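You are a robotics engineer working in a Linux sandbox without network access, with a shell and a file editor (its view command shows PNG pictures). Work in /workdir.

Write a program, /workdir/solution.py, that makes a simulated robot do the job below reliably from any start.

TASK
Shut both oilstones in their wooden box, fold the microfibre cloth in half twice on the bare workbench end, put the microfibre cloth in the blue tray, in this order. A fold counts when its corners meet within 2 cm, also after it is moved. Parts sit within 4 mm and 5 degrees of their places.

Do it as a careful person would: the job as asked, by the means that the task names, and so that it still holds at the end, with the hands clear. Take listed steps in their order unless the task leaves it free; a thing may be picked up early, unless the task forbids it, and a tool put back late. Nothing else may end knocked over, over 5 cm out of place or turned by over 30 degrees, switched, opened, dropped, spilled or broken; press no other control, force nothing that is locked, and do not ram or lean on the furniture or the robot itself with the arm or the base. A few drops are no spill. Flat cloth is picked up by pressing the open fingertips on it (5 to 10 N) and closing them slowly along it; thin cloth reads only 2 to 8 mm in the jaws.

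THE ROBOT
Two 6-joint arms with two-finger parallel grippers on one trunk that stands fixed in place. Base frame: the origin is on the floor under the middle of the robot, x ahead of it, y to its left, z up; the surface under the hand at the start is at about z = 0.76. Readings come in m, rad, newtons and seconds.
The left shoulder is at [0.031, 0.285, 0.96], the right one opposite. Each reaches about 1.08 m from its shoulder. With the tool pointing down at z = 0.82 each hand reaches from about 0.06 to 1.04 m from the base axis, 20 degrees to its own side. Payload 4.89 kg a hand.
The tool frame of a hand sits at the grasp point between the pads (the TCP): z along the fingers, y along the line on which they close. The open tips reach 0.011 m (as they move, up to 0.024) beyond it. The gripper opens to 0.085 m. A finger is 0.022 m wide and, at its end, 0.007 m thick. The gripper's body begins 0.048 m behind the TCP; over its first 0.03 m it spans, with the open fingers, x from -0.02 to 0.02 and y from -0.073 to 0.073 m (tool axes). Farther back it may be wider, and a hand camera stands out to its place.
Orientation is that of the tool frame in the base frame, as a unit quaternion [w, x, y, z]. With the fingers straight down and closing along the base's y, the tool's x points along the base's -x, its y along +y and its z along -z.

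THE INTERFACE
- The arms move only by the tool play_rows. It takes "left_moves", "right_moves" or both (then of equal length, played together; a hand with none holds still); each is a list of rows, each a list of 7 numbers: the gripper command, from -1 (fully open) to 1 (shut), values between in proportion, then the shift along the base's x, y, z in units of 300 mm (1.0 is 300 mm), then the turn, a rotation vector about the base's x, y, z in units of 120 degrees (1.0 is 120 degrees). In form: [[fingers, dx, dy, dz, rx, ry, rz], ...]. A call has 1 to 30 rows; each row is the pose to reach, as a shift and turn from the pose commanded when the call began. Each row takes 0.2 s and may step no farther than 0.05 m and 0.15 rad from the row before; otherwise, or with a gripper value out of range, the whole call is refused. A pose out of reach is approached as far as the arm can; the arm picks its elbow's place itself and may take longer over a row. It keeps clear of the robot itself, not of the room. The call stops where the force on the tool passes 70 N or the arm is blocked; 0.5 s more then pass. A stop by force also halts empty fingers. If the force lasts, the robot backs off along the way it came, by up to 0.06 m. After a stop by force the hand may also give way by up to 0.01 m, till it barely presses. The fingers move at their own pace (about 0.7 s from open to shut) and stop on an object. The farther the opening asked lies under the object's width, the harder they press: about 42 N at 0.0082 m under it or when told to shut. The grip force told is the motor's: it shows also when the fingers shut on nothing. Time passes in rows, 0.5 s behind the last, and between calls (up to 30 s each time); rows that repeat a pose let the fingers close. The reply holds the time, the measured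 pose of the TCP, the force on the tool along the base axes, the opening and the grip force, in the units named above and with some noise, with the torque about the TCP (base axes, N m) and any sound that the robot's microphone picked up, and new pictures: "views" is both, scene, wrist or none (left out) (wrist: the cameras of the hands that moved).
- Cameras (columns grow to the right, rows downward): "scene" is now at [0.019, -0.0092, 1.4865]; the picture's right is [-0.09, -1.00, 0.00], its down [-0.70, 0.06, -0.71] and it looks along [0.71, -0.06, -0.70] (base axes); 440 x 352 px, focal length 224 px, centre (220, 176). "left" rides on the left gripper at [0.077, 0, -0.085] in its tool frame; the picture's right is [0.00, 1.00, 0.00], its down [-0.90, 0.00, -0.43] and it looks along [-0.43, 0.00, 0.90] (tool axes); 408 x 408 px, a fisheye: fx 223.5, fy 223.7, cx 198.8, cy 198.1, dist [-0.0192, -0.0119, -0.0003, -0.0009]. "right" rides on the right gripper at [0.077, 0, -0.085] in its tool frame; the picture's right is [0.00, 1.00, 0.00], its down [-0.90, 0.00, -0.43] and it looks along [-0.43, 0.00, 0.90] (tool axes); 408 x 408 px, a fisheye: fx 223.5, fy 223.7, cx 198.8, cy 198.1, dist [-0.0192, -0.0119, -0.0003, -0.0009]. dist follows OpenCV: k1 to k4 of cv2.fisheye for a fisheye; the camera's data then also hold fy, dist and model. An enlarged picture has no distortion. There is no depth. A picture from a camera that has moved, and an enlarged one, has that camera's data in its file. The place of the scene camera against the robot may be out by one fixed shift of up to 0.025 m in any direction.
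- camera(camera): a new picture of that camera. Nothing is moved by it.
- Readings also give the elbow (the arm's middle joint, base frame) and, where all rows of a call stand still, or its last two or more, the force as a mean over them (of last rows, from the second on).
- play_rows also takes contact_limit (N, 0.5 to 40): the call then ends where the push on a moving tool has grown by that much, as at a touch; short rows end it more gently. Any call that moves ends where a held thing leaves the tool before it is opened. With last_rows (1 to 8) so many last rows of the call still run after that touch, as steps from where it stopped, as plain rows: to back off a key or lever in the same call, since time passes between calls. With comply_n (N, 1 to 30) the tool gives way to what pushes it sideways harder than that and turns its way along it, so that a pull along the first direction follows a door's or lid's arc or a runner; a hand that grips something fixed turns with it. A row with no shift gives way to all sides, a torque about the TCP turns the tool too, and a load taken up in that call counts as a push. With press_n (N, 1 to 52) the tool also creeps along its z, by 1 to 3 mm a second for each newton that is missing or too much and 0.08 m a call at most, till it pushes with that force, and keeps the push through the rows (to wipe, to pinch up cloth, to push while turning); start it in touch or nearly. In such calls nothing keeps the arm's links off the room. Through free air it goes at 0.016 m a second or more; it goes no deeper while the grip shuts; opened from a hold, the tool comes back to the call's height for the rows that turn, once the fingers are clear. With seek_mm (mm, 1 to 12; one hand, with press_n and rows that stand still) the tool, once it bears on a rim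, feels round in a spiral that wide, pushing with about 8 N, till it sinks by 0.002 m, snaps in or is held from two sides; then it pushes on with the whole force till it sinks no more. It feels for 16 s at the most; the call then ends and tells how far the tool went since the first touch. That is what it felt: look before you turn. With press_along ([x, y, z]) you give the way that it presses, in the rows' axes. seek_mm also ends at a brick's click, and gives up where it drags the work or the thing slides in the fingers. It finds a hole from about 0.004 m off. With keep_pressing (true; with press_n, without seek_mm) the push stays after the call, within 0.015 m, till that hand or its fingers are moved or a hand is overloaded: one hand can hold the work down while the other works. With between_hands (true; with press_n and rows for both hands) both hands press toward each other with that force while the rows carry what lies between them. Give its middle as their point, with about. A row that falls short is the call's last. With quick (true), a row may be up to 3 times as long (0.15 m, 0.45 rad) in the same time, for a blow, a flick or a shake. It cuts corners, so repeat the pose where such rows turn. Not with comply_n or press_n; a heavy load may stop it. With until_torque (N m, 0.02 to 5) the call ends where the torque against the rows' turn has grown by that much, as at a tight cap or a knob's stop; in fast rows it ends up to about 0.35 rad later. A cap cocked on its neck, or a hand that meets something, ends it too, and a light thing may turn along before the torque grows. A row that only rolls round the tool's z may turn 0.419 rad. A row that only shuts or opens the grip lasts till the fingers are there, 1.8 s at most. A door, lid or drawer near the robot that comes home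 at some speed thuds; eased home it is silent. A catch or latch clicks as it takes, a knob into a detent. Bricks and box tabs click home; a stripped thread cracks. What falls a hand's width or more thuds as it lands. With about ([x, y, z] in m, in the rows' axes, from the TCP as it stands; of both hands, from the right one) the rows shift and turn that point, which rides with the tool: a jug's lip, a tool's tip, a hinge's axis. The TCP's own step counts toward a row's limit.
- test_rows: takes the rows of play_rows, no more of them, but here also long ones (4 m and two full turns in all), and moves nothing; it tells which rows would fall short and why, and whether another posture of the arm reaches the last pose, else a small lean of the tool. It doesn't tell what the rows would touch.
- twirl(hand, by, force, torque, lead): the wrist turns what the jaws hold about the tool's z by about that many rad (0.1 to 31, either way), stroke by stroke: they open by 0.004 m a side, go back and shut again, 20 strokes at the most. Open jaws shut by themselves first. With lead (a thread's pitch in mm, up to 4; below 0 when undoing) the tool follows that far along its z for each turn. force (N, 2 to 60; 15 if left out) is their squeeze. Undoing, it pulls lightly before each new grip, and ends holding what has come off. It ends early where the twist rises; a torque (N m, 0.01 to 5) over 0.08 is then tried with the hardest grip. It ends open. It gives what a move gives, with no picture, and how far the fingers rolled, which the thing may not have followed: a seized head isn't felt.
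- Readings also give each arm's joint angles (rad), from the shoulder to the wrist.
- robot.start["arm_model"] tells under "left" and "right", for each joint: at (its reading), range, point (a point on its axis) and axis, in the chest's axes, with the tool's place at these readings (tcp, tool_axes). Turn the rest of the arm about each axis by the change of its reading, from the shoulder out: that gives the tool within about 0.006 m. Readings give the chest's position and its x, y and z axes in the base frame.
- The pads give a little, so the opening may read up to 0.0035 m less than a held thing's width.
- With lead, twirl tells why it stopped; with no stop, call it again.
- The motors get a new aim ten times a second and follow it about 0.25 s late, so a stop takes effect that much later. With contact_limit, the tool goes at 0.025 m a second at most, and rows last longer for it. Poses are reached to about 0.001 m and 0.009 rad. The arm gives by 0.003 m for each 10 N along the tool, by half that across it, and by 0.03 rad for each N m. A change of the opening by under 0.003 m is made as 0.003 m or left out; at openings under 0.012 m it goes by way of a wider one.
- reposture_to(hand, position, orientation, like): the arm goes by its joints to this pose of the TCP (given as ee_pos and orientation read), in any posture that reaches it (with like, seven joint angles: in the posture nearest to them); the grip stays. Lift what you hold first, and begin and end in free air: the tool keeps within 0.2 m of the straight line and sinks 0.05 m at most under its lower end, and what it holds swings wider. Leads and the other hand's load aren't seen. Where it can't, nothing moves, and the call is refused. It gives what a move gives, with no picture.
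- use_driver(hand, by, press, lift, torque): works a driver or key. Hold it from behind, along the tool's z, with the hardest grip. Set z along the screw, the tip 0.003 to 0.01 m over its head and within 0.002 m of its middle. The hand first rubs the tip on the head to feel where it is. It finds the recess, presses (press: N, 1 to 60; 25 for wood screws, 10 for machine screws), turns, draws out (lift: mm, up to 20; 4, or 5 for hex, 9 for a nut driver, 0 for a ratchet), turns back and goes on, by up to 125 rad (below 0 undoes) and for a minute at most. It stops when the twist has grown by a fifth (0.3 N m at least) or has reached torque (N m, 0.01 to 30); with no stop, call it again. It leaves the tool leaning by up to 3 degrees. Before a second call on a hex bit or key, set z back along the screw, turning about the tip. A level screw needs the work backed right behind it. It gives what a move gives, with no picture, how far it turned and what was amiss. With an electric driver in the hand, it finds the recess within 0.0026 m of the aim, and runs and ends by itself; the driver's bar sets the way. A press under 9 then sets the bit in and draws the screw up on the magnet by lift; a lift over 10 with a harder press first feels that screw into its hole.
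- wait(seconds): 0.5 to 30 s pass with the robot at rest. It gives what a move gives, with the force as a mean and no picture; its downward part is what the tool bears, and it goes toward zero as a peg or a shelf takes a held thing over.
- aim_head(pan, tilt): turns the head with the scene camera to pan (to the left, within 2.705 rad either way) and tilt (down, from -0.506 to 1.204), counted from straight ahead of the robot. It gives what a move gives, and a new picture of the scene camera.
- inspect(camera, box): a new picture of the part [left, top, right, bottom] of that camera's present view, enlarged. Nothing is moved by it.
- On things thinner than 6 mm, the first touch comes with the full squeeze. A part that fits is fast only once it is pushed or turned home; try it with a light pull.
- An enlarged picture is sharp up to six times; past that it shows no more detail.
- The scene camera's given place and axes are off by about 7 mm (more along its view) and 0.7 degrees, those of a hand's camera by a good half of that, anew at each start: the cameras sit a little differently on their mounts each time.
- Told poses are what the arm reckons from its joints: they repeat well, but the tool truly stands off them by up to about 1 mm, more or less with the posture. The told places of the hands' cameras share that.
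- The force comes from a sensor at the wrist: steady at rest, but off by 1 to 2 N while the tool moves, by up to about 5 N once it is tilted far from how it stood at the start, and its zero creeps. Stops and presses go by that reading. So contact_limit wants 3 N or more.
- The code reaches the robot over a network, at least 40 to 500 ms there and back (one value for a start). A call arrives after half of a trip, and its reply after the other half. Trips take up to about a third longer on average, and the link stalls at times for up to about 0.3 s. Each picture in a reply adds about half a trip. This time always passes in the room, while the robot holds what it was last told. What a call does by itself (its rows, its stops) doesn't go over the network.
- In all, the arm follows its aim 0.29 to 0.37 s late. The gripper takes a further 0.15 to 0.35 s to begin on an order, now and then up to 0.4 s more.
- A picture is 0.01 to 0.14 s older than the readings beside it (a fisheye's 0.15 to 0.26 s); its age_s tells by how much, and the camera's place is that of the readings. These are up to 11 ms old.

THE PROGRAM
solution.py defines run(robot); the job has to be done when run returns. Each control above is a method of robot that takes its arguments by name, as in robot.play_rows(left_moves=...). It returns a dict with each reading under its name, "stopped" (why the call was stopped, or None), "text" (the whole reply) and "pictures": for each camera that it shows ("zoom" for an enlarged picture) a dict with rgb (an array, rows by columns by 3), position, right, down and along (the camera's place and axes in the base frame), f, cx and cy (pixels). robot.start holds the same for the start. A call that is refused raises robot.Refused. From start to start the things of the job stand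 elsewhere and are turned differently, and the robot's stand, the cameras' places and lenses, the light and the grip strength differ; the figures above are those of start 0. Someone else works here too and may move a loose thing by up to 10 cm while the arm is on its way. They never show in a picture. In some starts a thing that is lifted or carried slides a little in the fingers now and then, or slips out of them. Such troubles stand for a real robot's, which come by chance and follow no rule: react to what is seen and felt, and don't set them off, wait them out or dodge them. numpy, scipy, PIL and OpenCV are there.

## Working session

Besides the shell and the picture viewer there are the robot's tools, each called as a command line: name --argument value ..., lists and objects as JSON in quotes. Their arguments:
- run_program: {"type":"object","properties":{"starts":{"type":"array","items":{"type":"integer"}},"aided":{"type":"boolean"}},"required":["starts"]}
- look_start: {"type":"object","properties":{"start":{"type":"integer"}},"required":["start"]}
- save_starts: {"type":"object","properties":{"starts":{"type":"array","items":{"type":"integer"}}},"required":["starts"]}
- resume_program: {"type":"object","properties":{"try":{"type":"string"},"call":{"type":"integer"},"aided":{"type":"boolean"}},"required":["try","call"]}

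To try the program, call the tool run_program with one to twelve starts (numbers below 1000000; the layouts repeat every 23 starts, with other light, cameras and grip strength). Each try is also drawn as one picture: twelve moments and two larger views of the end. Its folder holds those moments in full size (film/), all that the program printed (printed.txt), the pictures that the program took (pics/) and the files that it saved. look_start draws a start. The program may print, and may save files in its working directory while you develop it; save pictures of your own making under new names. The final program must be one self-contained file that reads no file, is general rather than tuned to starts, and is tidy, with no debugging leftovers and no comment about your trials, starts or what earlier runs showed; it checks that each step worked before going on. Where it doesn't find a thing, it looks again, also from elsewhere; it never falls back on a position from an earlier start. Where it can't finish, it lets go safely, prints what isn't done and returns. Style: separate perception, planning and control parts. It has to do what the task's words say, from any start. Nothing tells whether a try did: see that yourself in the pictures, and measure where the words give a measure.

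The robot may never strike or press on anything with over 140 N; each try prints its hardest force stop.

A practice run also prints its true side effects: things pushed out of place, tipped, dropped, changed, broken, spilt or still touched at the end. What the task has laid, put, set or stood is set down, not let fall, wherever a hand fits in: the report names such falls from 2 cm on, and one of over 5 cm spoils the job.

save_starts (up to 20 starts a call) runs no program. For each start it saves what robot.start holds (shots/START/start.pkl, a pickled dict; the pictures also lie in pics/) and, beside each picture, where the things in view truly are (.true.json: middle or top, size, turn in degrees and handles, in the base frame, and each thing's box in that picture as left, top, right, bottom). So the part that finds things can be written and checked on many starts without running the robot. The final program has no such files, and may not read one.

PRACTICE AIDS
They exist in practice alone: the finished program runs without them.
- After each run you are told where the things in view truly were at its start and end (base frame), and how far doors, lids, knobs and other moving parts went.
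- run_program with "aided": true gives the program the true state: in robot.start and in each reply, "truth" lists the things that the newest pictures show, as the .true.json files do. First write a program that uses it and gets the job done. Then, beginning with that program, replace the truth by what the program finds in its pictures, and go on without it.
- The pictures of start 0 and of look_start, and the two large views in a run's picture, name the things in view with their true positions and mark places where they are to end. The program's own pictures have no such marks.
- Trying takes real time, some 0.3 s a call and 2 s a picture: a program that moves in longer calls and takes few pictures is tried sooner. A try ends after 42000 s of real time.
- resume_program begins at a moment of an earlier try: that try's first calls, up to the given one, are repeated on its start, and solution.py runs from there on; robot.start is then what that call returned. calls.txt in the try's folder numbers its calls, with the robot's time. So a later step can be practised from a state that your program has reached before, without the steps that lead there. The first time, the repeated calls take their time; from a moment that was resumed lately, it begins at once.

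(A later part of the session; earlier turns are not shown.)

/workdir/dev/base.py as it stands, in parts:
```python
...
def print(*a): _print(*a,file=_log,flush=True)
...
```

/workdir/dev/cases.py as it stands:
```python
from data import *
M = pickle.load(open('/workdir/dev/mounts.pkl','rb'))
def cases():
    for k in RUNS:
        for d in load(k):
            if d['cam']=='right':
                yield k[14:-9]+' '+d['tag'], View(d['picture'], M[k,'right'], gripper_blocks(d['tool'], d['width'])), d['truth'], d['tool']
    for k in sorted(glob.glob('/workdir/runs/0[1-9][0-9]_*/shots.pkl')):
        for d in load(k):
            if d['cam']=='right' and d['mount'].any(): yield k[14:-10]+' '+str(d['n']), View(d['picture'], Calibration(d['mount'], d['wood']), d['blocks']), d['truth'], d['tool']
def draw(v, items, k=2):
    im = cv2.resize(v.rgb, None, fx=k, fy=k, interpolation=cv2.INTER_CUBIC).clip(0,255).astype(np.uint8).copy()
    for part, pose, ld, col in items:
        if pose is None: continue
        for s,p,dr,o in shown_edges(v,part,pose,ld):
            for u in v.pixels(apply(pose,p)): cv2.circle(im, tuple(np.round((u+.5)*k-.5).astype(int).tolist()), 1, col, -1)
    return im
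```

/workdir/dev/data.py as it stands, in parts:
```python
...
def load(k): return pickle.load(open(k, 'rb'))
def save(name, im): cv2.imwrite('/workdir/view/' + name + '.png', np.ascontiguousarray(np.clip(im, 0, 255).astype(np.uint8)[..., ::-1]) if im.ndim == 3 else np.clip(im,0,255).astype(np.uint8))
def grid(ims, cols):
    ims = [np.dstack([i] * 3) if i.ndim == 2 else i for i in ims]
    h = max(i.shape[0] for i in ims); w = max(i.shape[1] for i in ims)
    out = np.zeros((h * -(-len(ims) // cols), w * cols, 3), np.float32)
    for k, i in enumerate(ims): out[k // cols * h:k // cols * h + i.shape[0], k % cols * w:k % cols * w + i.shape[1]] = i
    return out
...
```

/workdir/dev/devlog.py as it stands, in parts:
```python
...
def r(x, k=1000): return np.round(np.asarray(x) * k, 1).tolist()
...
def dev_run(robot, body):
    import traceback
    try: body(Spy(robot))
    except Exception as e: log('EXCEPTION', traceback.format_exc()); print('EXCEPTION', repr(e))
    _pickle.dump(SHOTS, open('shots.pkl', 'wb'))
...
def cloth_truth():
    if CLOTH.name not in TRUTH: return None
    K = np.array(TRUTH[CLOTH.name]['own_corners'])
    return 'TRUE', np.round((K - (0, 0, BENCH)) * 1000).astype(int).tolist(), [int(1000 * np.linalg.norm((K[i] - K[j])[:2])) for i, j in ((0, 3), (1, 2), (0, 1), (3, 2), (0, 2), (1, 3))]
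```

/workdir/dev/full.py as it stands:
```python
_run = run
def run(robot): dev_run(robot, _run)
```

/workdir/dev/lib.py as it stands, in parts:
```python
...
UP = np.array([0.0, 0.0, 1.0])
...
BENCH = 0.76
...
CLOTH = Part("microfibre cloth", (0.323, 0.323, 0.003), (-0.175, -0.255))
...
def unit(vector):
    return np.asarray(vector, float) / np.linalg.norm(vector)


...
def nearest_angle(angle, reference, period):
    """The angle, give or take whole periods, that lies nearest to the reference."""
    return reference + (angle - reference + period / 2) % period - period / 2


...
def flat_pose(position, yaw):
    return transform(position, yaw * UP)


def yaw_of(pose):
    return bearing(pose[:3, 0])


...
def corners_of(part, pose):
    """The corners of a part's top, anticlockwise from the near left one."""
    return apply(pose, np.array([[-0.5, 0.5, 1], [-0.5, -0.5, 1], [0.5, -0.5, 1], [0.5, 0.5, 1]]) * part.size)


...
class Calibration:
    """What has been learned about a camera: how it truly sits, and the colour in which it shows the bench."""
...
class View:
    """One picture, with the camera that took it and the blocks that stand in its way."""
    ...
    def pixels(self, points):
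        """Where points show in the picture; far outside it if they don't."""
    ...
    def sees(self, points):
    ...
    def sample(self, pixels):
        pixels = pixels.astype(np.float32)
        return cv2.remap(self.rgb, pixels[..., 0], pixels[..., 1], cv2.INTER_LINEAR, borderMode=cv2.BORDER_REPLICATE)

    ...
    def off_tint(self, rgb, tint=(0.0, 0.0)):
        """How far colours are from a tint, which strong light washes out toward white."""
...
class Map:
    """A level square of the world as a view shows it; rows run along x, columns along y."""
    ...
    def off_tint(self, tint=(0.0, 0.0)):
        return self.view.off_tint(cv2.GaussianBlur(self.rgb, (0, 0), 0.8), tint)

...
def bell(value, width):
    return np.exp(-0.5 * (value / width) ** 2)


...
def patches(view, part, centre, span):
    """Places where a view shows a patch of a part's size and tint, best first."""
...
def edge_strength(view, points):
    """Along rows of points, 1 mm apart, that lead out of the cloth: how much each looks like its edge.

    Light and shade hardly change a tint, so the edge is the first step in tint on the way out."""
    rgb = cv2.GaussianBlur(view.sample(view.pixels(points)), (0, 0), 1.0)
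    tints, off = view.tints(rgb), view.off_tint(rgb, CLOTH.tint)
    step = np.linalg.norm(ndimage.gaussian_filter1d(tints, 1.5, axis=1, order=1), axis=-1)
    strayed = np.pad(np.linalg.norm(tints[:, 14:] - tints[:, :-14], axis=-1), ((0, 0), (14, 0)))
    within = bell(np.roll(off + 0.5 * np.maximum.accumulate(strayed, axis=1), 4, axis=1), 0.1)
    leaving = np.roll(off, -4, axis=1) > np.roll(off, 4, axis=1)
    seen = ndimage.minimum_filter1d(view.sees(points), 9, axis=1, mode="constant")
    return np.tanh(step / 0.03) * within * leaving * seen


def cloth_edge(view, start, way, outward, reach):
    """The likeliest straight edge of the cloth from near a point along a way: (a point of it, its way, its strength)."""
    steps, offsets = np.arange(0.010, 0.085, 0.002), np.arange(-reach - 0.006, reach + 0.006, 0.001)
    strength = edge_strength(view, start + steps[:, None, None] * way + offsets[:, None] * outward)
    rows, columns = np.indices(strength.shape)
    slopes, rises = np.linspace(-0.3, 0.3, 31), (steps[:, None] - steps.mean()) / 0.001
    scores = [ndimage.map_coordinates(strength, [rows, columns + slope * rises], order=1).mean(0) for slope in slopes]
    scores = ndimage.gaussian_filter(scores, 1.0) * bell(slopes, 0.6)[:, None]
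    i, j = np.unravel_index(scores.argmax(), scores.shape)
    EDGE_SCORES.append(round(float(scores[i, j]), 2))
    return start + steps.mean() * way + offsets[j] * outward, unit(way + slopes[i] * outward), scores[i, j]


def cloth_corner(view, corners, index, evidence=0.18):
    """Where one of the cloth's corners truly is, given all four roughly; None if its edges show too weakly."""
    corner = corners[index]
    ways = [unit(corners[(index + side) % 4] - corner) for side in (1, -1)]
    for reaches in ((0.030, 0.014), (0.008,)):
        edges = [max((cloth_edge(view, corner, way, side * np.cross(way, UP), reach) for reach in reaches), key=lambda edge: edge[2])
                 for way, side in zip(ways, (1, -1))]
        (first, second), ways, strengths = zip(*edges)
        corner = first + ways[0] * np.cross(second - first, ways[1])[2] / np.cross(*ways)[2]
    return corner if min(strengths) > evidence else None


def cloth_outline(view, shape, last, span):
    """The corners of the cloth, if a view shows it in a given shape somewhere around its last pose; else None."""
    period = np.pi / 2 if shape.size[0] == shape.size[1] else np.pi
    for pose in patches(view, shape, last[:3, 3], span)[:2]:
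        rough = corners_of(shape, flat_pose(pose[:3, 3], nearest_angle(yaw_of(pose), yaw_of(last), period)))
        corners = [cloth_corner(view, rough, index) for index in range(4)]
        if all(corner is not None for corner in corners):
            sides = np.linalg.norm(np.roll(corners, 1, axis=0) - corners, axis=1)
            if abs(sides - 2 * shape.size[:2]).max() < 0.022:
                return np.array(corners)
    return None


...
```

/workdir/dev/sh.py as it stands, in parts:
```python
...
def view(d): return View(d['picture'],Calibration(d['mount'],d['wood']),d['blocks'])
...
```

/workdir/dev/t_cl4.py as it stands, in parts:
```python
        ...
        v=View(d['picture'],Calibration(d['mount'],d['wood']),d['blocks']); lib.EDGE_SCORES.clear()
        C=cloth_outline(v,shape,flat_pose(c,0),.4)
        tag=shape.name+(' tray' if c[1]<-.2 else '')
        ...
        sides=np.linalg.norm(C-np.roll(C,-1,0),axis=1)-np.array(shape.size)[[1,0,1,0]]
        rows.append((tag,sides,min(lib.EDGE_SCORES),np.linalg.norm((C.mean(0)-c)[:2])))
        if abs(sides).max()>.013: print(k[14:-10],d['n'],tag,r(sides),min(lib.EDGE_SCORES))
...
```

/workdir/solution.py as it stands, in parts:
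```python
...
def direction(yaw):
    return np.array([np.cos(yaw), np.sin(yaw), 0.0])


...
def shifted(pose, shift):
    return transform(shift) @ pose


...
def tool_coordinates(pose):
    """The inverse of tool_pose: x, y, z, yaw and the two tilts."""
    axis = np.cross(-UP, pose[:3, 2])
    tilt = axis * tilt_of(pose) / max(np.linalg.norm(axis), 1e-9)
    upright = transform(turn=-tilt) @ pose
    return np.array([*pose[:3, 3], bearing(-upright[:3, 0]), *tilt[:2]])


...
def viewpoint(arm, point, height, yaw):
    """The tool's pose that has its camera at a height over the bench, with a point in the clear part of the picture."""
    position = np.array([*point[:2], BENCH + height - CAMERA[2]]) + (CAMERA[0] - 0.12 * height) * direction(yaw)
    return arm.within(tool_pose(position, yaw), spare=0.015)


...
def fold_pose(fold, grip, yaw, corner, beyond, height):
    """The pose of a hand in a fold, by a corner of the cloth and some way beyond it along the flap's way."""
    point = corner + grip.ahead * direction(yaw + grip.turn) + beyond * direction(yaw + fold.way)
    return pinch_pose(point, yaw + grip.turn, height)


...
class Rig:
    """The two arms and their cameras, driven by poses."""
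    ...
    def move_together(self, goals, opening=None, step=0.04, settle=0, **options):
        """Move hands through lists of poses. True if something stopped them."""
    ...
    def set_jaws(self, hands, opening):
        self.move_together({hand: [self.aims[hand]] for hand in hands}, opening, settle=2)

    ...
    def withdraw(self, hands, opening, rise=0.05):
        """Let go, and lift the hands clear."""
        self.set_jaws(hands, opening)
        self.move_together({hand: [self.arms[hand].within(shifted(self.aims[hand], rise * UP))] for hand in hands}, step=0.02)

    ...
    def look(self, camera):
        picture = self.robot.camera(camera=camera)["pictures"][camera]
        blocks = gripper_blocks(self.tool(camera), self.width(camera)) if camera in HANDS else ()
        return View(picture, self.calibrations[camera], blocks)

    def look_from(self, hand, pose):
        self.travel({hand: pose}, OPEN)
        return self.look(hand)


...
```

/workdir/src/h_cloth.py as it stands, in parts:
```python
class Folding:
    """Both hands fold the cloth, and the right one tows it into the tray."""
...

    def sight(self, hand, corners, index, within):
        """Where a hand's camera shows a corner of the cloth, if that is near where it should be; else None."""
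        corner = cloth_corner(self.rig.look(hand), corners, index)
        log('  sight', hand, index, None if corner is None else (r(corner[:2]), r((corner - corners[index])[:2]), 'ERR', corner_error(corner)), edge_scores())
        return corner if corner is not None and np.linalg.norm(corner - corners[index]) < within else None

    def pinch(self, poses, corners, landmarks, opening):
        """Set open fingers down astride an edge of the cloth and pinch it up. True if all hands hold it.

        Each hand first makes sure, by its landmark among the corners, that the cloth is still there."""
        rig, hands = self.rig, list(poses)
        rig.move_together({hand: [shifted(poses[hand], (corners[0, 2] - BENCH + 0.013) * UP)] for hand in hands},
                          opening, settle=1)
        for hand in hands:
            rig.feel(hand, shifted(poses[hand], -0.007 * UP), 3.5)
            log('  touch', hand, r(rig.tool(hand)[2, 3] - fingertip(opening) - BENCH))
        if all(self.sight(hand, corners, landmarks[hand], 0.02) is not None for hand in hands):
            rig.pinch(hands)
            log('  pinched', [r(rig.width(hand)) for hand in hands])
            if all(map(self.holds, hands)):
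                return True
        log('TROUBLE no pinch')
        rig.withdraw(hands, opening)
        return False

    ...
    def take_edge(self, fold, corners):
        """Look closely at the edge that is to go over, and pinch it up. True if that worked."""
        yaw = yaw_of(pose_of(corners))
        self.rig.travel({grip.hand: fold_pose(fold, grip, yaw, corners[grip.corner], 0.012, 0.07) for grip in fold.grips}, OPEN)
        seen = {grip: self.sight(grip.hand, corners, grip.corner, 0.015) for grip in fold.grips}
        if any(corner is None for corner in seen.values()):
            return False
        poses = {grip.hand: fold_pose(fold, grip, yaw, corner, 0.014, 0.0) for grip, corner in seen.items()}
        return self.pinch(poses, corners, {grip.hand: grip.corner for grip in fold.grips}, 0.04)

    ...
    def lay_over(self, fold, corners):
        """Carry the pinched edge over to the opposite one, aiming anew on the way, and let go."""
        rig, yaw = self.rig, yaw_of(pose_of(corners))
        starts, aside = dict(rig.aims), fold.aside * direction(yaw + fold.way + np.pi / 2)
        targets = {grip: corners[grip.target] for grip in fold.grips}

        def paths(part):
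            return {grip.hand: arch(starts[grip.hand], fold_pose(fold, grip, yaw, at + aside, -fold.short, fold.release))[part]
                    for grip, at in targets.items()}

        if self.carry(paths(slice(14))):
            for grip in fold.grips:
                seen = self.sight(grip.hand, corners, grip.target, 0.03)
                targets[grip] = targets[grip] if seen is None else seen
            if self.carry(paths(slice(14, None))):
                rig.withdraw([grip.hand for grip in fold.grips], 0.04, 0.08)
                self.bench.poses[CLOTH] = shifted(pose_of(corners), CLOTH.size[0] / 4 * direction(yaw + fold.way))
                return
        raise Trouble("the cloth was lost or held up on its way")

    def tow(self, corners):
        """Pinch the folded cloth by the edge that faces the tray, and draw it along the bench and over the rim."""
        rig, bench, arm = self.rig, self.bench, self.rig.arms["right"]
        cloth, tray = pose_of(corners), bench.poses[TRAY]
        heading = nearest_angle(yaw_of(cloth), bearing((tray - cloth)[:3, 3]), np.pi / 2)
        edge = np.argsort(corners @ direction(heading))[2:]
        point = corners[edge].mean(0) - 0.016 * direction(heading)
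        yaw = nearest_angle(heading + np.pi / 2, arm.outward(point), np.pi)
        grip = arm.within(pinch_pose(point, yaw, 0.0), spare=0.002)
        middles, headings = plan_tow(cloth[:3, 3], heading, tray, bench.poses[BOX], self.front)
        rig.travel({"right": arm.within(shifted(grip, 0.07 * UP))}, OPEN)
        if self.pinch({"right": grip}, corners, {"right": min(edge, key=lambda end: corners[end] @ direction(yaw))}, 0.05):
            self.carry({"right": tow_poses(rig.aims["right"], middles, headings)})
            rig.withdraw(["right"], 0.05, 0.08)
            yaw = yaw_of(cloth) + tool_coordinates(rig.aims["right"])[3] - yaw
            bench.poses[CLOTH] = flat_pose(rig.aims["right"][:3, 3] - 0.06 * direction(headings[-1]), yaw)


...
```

View /workdir/view/out.png

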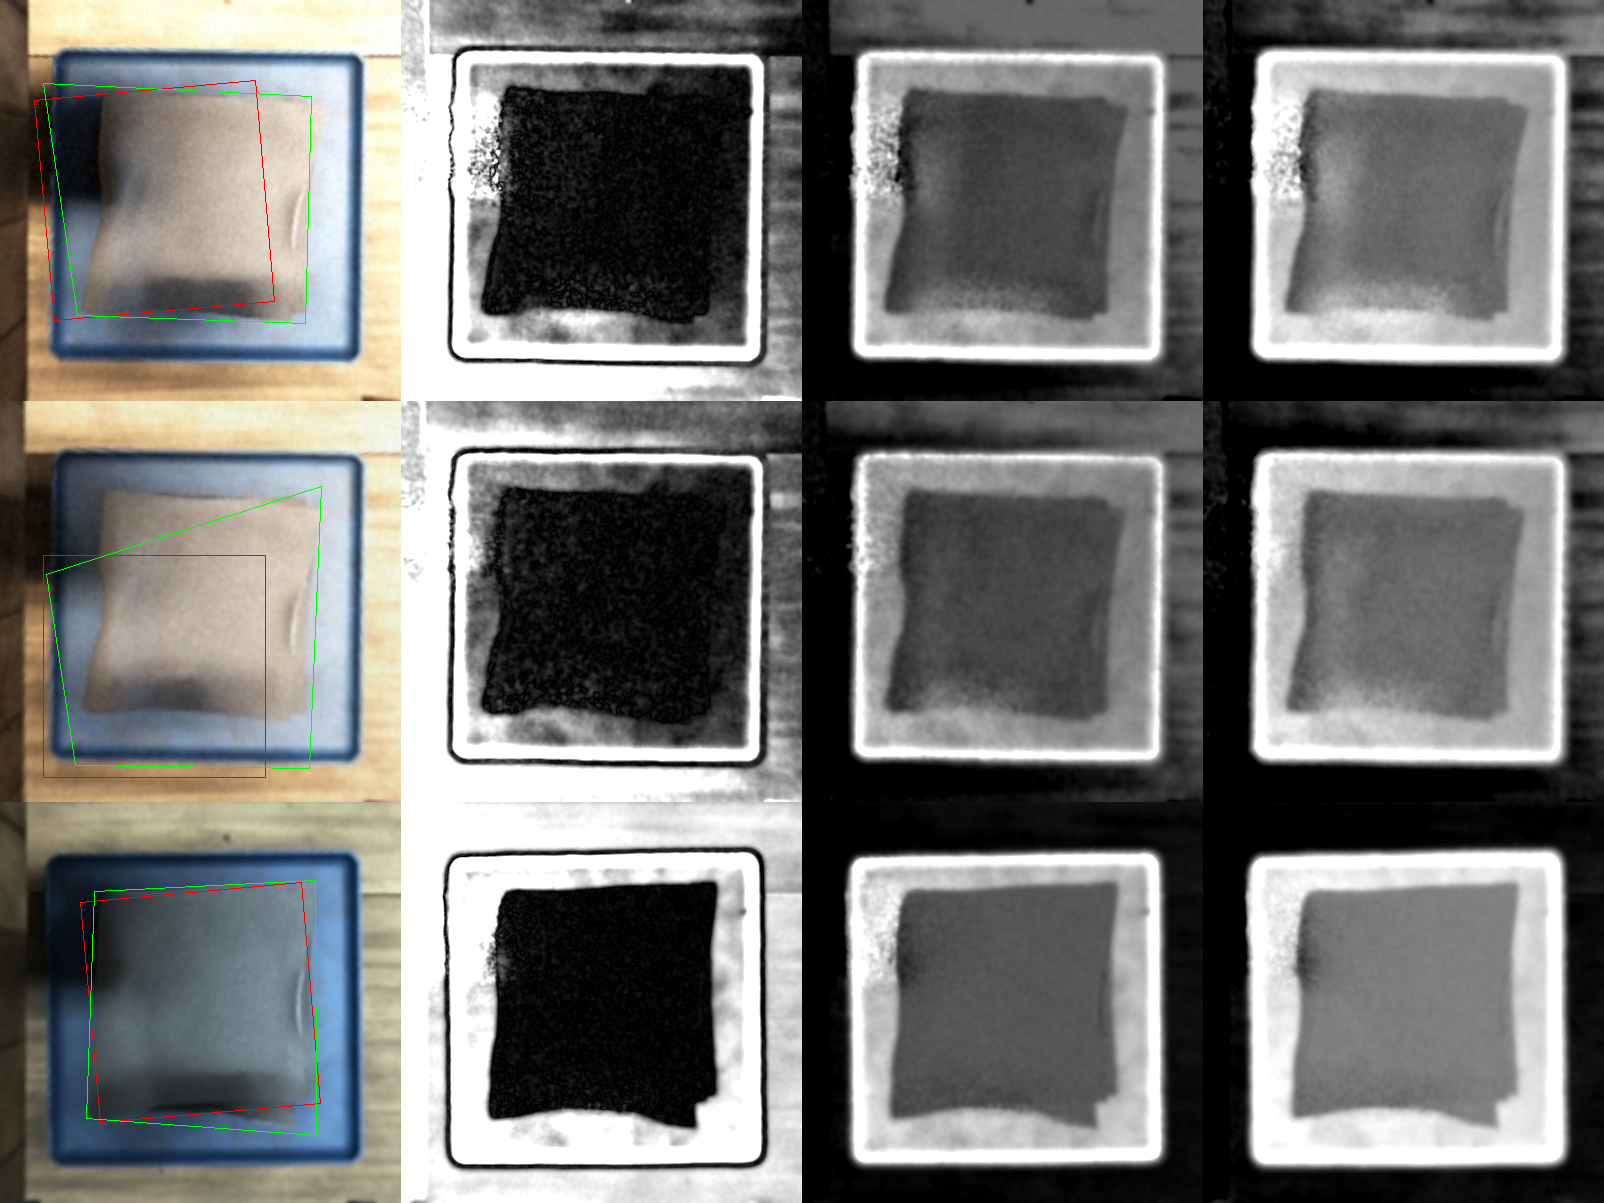

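```bash
cd /workdir; cat > src/d2_cloth.py <<'E'
def edge_strength(view, points):
    """Along rows of points, 1 mm apart, that lead out of the cloth: how much each looks like its edge.

    Light and shade hardly change a tint, so the edge is the first step in tint on the way out.
    The steps are complex numbers, so that those of a true edge add up and those of the grain cancel."""
    rgb = cv2.GaussianBlur(view.sample(view.pixels(points)), (0, 0), 1.0)
    tints, off = view.tints(rgb) @ (1, 1j), view.off_tint(rgb, CLOTH.tint)
    step = ndimage.gaussian_filter1d(tints, 1.5, axis=1, order=1)
    strayed = np.pad(abs(tints[:, 14:] - tints[:, :-14]), ((0, 0), (14, 0)))
    within = bell(np.roll(off + 0.5 * np.maximum.accumulate(strayed, axis=1), 4, axis=1), 0.1)
    leaving = np.roll(off, -4, axis=1) > np.roll(off, 4, axis=1)
    seen = ndimage.minimum_filter1d(view.sees(points), 9, axis=1, mode="constant")
    return step / np.hypot(abs(step), 0.025) * within * leaving * seen


def cloth_edge(view, start, way, outward, reach):
    """The likeliest straight edge of the cloth from near a point along a way: (a point of it, its way, its strength)."""
    steps, offsets = np.arange(0.010, 0.085, 0.002), np.arange(-reach - 0.006, reach + 0.006, 0.001)
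    strength = edge_strength(view, start + steps[:, None, None] * way + offsets[:, None] * outward)
    rows, columns = np.indices(strength.shape)
    slopes, rises = np.linspace(-0.3, 0.3, 31), (steps[:, None] - steps.mean()) / 0.001
    scores = [ndimage.map_coordinates(strength, [rows, columns + slope * rises], order=1).mean(0) for slope in slopes]
    scores = abs(ndimage.gaussian_filter(scores, 1.0)) * bell(slopes, 0.6)[:, None]
    i, j = np.unravel_index(scores.argmax(), scores.shape)
    EDGE_SCORES.append(round(float(scores[i, j]), 2))
    return start + steps.mean() * way + offsets[j] * outward, unit(way + slopes[i] * outward), scores[i, j]


def cloth_corner(view, corners, index, evidence=0.13):
    """Where one of the cloth's corners truly is, given all four roughly; None if its edges show too weakly."""
    corner = corners[index]
    ways = [unit(corners[(index + side) % 4] - corner) for side in (1, -1)]
    for reach in (0.030, 0.008):
        edges = [cloth_edge(view, corner, way, side * np.cross(way, UP), reach) for way, side in zip(ways, (1, -1))]
        (first, second), ways, strengths = zip(*edges)
        if min(strengths) < evidence:
            return None
        corner = first + ways[0] * np.cross(second - first, ways[1])[2] / np.cross(*ways)[2]
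    return corner


def cloth_outline(view, shape, last, span):
    """The corners of the cloth, if a view shows it in a given shape somewhere around its last pose; else None."""
    def misshape(corners):
        return abs(np.linalg.norm(np.roll(corners, 1, axis=0) - corners, axis=1) - 2 * shape.size[:2]).max()

    period, outlines = np.pi / 2 if shape.size[0] == shape.size[1] else np.pi, []
    for pose in (*patches(view, shape, last[:3, 3], span)[:2], last):
        rough = corners_of(shape, flat_pose((*pose[:2, 3], BENCH), nearest_angle(yaw_of(pose), yaw_of(last), period)))
        corners = [cloth_corner(view, rough, index) for index in range(4)]
        if all(corner is not None for corner in corners) and misshape(corners) < 0.022:
            outlines.append(np.array(corners))
    return min(outlines, key=misshape, default=None)


EDGE_SCORES = []


E
cd dev; sed -i 's/C=cloth_outline(v,shape,flat_pose(c,0),.4)/C=cloth_outline(v,shape,flat_pose(c+(.006,.008,0),.05),.4)/; s/min(lib.EDGE_SCORES),np.linalg/min(lib.EDGE_SCORES[:16]),np.linalg/' t_cl4.py; time python t_cl4.py; cat > t_es3.py <<'E'
from cases import *
import re,ast
# replays every logged sighting
for k in sorted(glob.glob('/workdir/runs/0[12][19]_*/shots.pkl')):
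    if '011_' in k: continue
    S={d['n']:d for d in load(k)}; n=None; out=[]; C=None
    for l in open(k[:-9]+'log.txt'):
        if l[0]=='[': n=int(l[1:].split()[0])
        if l.startswith('outline') and 'sides' in l:
            C=np.array(ast.literal_eval(re.search(r"\((\[\[.*?\]\]), 'sides'",l).group(1)))/1000
            z=.018 if 'twice' in l else .011 if 'once' in l else .003
        m=re.match(r'  sight (\w+) (\d) \((\[.*?\]), (\[.*?\])',l)
        if m:
            d=S[n]; v=View(d['picture'],Calibration(d['mount'],d['wood']),d['blocks']); i=int(m[2])
            old=np.array(ast.literal_eval(m[3]))/1000; prior=old-np.array(ast.literal_eval(m[4]))/1000
            lib.EDGE_SCORES.clear(); c=cloth_corner(v,np.c_[C+prior-C[i],np.full(4,BENCH+z)],i,0)
            out.append(f"{min(lib.EDGE_SCORES):.2f}/{1000*np.linalg.norm(c[:2]-old):.0f}")
    print(k[14:-10].ljust(12),*out)
E
python t_es3.py
```

```text
019_start0 128 cloth folded twice tray [16.2, 5.4, 1.7, 0.3] 0.05
021_start0 139 cloth folded twice tray [13.2, 4.6, 3.6, 1.7] 0.04
NONE 021_start0 141 cloth folded twice tray [0.52, 0.49, 0.53, 0.61]
021_start11 128 cloth folded twice [-8.3, 1.6, 4.0, 14.8] 0.0
NONE 021_start11 146 cloth folded twice tray [0.71, 0.53, 0.6, 0.7]
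NONE 021_start11 148 cloth folded twice tray [0.71, 0.54, 0.61, 0.73]
021_start11 150 cloth folded twice tray [-5.0, 0.1, 5.8, 19.6] 0.02
cloth folded once 16 mean [1.8, 0.7, -0.2, -1.2] max [4.2, 2.8, 3.0, 5.9] score [0.58 0.6  0.7 ] centre 3.0
cloth folded twice 32 mean [-3.6, 4.3, 0.1, -3.4] max [9.1, 8.5, 5.9, 14.8] score [0.23 0.54 0.67] centre 7.9
cloth folded twice tray 31 mean [2.1, 4.1, 3.0, 0.7] max [16.2, 7.1, 6.8, 19.6] score [0.04 0.36 0.48] centre 11.8
microfibre cloth 42 mean [2.6, 3.2, 2.5, 3.8] max [4.4, 6.0, 7.2, 6.2] score [0.38 0.48 0.65] centre 8.6
019_start0   0.79/0 0.77/1 0.41/2 0.50/0 0.78/0 0.76/0 0.63/13 0.26/1 0.54/0 0.67/1 0.57/0
019_start12  0.82/0 0.82/1 0.83/0 0.77/0 0.81/0 0.68/0 0.53/0 0.32/0 0.65/0 0.61/2
019_start16  0.83/1 0.83/0 0.80/0 0.57/1 0.80/1 0.78/1 0.71/1 0.47/1 0.49/1 0.75/0
019_start18  0.85/0 0.82/0 0.83/0 0.78/0 0.84/0 0.83/1 0.70/0 0.38/2 0.53/0 0.63/3
019_start3   0.78/0 0.80/0 0.23/2 0.70/0 0.80/0 0.79/0 0.76/1 0.34/0 0.49/1 0.44/6
019_start5   0.77/1 0.82/0 0.61/1 0.74/0 0.79/0 0.83/0 0.75/10 0.22/10 0.57/1 0.65/1
019_start7   0.83/1 0.84/0 0.80/0 0.75/0 0.82/1 0.82/0 0.73/2 0.29/1 0.44/0 0.73/2
019_start9   0.83/0 0.83/0 0.84/0 0.76/0 0.82/0 0.83/0 0.74/2 0.30/2 0.66/0 0.74/2
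021_start0   0.81/0 0.79/1 0.46/0 0.53/1 0.79/0 0.78/0 0.67/0 0.26/0 0.51/0 0.68/0
021_start1   0.83/0 0.80/0 0.83/0 0.75/1 0.81/0 0.77/0 0.80/0 0.35/1 0.47/0 0.72/1
021_start11  0.81/1 0.79/0 0.79/0 0.76/0 0.80/0 0.83/0 0.70/0 0.33/1 0.09/8 0.59/1
021_start12  0.83/0 0.81/0 0.82/0 0.73/0 0.82/0 0.68/0 0.64/1 0.35/1 0.62/0 0.57/1
021_start14  0.84/0 0.84/0 0.82/1 0.76/0 0.83/0 0.83/0 0.75/0 0.36/0 0.53/0 0.70/0
021_start16  0.82/1 0.84/0 0.79/0 0.57/1 0.81/0 0.80/1 0.76/1 0.44/1 0.49/0 0.73/1
real	0m40.884s
user	0m40.885s
sys	0m0.155s
```

```bash
cd /workdir/dev; cat > t_es4.py <<'E'
from cases import *
import re,ast
ims=[]
for k in sorted(glob.glob('/workdir/runs/0[12][19]_*/shots.pkl')):
    if '011_' in k: continue
    S={d['n']:d for d in load(k)}; n=None; out=[]; C=None
    for l in open(k[:-9]+'log.txt'):
        if l[0]=='[': n=int(l[1:].split()[0])
        if l.startswith('outline') and 'sides' in l:
            C=np.array(ast.literal_eval(re.search(r"\((\[\[.*?\]\]), 'sides'",l).group(1)))/1000
            z=.018 if 'twice' in l else .011 if 'once' in l else .003
        m=re.match(r'  sight (left) (2) \((\[.*?\]), (\[.*?\])',l)
        if m and not out:
            d=S[n]; v=View(d['picture'],Calibration(d['mount'],d['wood']),d['blocks']); i=int(m[2])
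            old=np.array(ast.literal_eval(m[3]))/1000; K=np.array(d['truth'][CLOTH.name]['own_corners'])
            R=np.c_[C,np.full(4,BENCH+z)]
            c=cloth_corner(v,R,i,0); t=K[1:3].mean(0)[:2]
            out.append(f"old {r(old-t)} new {r(c[:2]-t)} outline {r(C[2]-t)} layers {r((K[1]-K[2]))}")
            mm=Map(v,c,BENCH+z,.2,.0005); im=mm.rgb*(230/np.percentile(mm.rgb,99))
            for p,col in ((c,(0,255,0)),(np.r_[old,0],(255,0,0)),(K[1],(0,0,255)),(K[2],(0,255,255))): cv2.circle(im,tuple(int(x) for x in (p-mm.origin)[1::-1]/mm.step),3,col,1)
            if np.linalg.norm(c[:2]-old)>.005: ims.append(im)
    print(k[14:-10].ljust(12),*out)
save('out',grid(ims,4))
E
python t_es4.py
```

```text
019_start0   old [3.9, -7.8] new [2.2, 4.6] outline [3.5, -2.3] layers [3.0, 9.0, 7.0]
019_start12  old [2.6, -4.9] new [2.5, -4.7] outline [6.3, -2.0] layers [6.0, 10.0, 4.0]
019_start16  old [7.0, 7.5] new [7.2, 6.5] outline [5.7, 1.3] layers [4.0, 10.0, 10.0]
019_start18  old [5.3, -2.3] new [5.3, -2.3] outline [4.4, 0.4] layers [2.0, 8.0, 7.0]
019_start3   old [3.3, -1.7] new [3.4, -2.6] outline [2.1, 1.1] layers [1.0, 8.0, 6.0]
019_start5   old [4.0, -4.4] new [2.5, 5.1] outline [3.4, 1.2] layers [2.0, 9.0, 6.0]
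019_start7   old [2.6, -2.6] new [2.4, -0.8] outline [4.4, 0.2] layers [6.0, 7.0, 3.0]
019_start9   old [9.4, -3.8] new [9.2, -1.8] outline [7.4, 0.1] layers [5.0, 9.0, 13.0]
021_start0   old [3.4, -5.8] new [3.3, -5.9] outline [2.1, -1.2] layers [0.0, 7.0, 8.0]
021_start1   old [3.7, -4.0] new [3.8, -4.0] outline [4.0, -1.2] layers [3.0, 7.0, 6.0]
021_start11  old [4.8, -2.6] new [4.8, -2.5] outline [2.8, -0.8] layers [1.0, 7.0, 8.0]
021_start12  old [7.3, -5.4] new [7.4, -6.4] outline [6.3, -3.6] layers [4.0, 10.0, 12.0]
021_start14  old [4.4, -3.9] new [4.4, -3.9] outline [2.9, 0.8] layers [3.0, 9.0, 7.0]
021_start16  old [6.9, 4.2] new [6.8, 4.2] outline [3.0, 0.6] layers [0.0, 8.0, 12.0]
```

View /workdir/view/out.png

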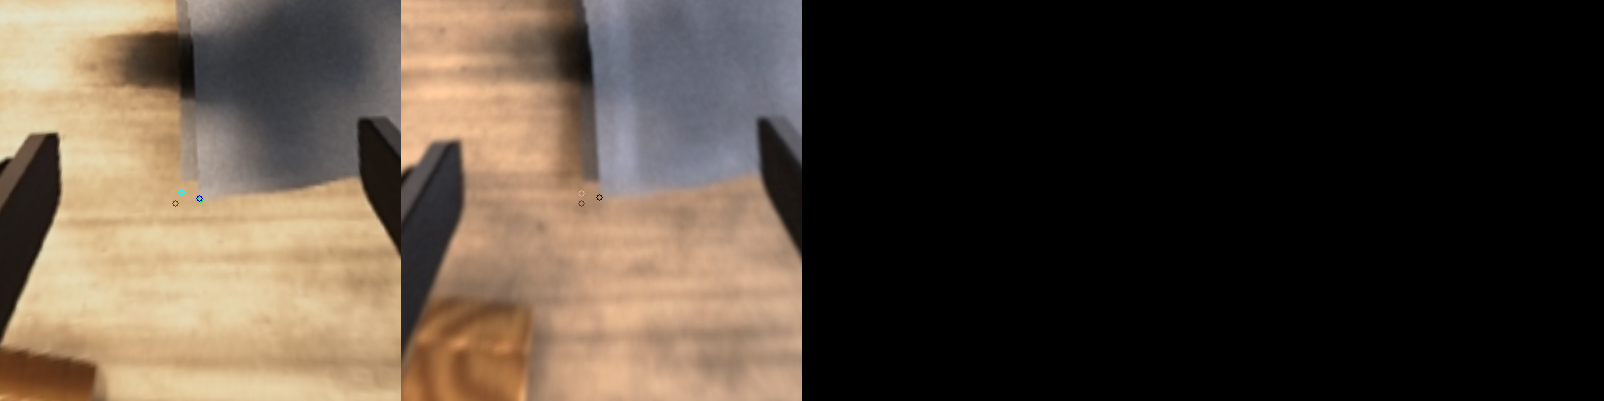

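```bash
cd /workdir; python - <<'E'
p='src/h_cloth.py'; s=open(p).read()
s=s.replace('''    def sight(self, hand, corners, index, within):
        """Where a hand's camera shows a corner of the cloth, if that is near where it should be; else None."""
        corner = cloth_corner(self.rig.look(hand), corners, index)
''','''    def sight(self, hand, corners, index, within, evidence=0.25):
        """Where a hand's camera shows a corner of the cloth, if that is near where it should be; else None."""
        corner = cloth_corner(self.rig.look(hand), corners, index, evidence)
''')
s=s.replace("landmarks[hand], 0.02) is not None","landmarks[hand], 0.02, 0.12) is not None")
s=s.replace('''        poses = {grip.hand: fold_pose(fold, grip, yaw, corner, 0.014, 0.0) for grip, corner in seen.items()}
''','''        poses = {grip.hand: fold_pose(fold, grip, yaw, (corner + corners[grip.corner]) / 2, 0.014, 0.0)
                 for grip, corner in seen.items()}
''')
s=s.replace('''                rig.withdraw([grip.hand for grip in fold.grips], 0.04, 0.08)
''','''                self.stroke_out([grip.hand for grip in fold.grips], direction(yaw + fold.way))
''')
s=s.replace('''    def tow(self, corners):''','''    def stroke_out(self, hands, way):
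        """Let go of a fold, and pass the fingers low over its edge, which the pinch may have left standing."""
        rig, strokes = self.rig, (0.008 * UP, 0.008 * UP + 0.045 * way, 0.08 * UP + 0.055 * way)
        rig.set_jaws(hands, 0.04)
        rig.move_together({hand: [shifted(rig.aims[hand], stroke) for stroke in strokes] for hand in hands}, step=0.014)

    def tow(self, corners):''')
open(p,'w').write(s)
p='src/d2_cloth.py'; s=open(p).read()
s=s.replace("def cloth_corner(view, corners, index, evidence=0.13):","def cloth_corner(view, corners, index, evidence):").replace("cloth_corner(view, rough, index) for","cloth_corner(view, rough, index, 0.12) for")
open(p,'w').write(s)
E
sed -n 119,127p runs/021_start16/calls.txt | cut -c1-200
cat > dev/res1.py <<'E'
def body(robot):
    rig = Rig(robot); rig.jaws['left'] = 0.0
    f = Folding(rig, None)
    yaw = tool_coordinates(rig.aims['left'])[3]
    f.stroke_out(['left'], direction(yaw + np.pi / 2))
    rig.look_from('left', viewpoint(rig.arms['left'], np.array([0.74, 0.16, BENCH]), 0.25, 0.0))
    print(cloth_truth())
def run(robot): dev_run(robot, body)
E
cat src/*.py dev/devlog.py dev/res1.py > solution.py; python -c "import solution"; rm -f log.txt
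```

```text
119 227.6 s camera
120 232.5 s play_rows
121 236.0 s play_rows
122 236.2 s camera
123 238.6 s play_rows
124 240.6 s play_rows
125 242.1 s play_rows
126 243.7 s play_rows
127 246.8 s play_rows
```

resume_program --try "021_start16" --call 123 --aided true

```text
start 16: the program ran to its end; ended at 247 s after 4 calls; force stops 0; side effects: none; picture: runs/022_start16/film.png
truly, at the start (base frame, m): wooden box middle [0.935, -0.193, 0.769], turned -68.0 degrees; long oilstone middle [0.944, -0.47, 0.776], turned 93.0 degrees; short oilstone middle [0.94, -0.368, 0.776], turned 93.0 degrees; wooden lid middle [0.843, -0.428, 0.775], turned 89.0 degrees; microfibre cloth middle [0.796, 0.084, 0.763], its own corners [[0.617, 0.239, 0.763], [0.642, -0.084, 0.764], [0.965, -0.064, 0.763], [0.939, 0.257, 0.765]], 100% lying open; bare workbench end top [0.81, -0.14, 0.76], turned -90.0 degrees; hone tray top [0.893, -0.422, 0.764], turned 91.0 degrees
truly, at the end (base frame, m): wooden box middle [0.936, -0.195, 0.769], turned -67.0 degrees; wooden lid middle [0.937, -0.194, 0.789], turned 113.0 degrees; microfibre cloth middle [0.737, 0.159, 0.773], its own corners [[0.81, 0.243, 0.77], [0.806, 0.253, 0.775], [0.806, 0.246, 0.783], [0.808, 0.237, 0.764]], 28% lying open; bare workbench end top [0.81, -0.14, 0.76], turned -90.0 degrees; hone tray top [0.893, -0.422, 0.764], turned 91.0 degrees; charger clip jaw middle [0.91, 0.32, 0.772], turned to -0.0 degrees (shut 0.0, open 22.0); charger clip middle [0.911, 0.317, 0.766], turned -80.0 degrees; charger lead middle [0.882, 0.433, 0.786]; old battery charger middle [0.998, 0.425, 0.827], turned -80.0 degrees
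truly, parts that move: charger clip jaw turns from 0 (shut) to 22 (open) degrees: -0 at the start, -0 to -0 on the way, -0 at the end
('TRUE', [[810, 243, 10], [806, 253, 15], [806, 246, 23], [808, 237, 4]], [6, 7, 10, 9, 5, 16])
```

```bash
cd /workdir; cat src/*.py dev/devlog.py dev/full.py > solution.py; python -c "import solution"; rm -f log.txt
```

```text
(no output)
```

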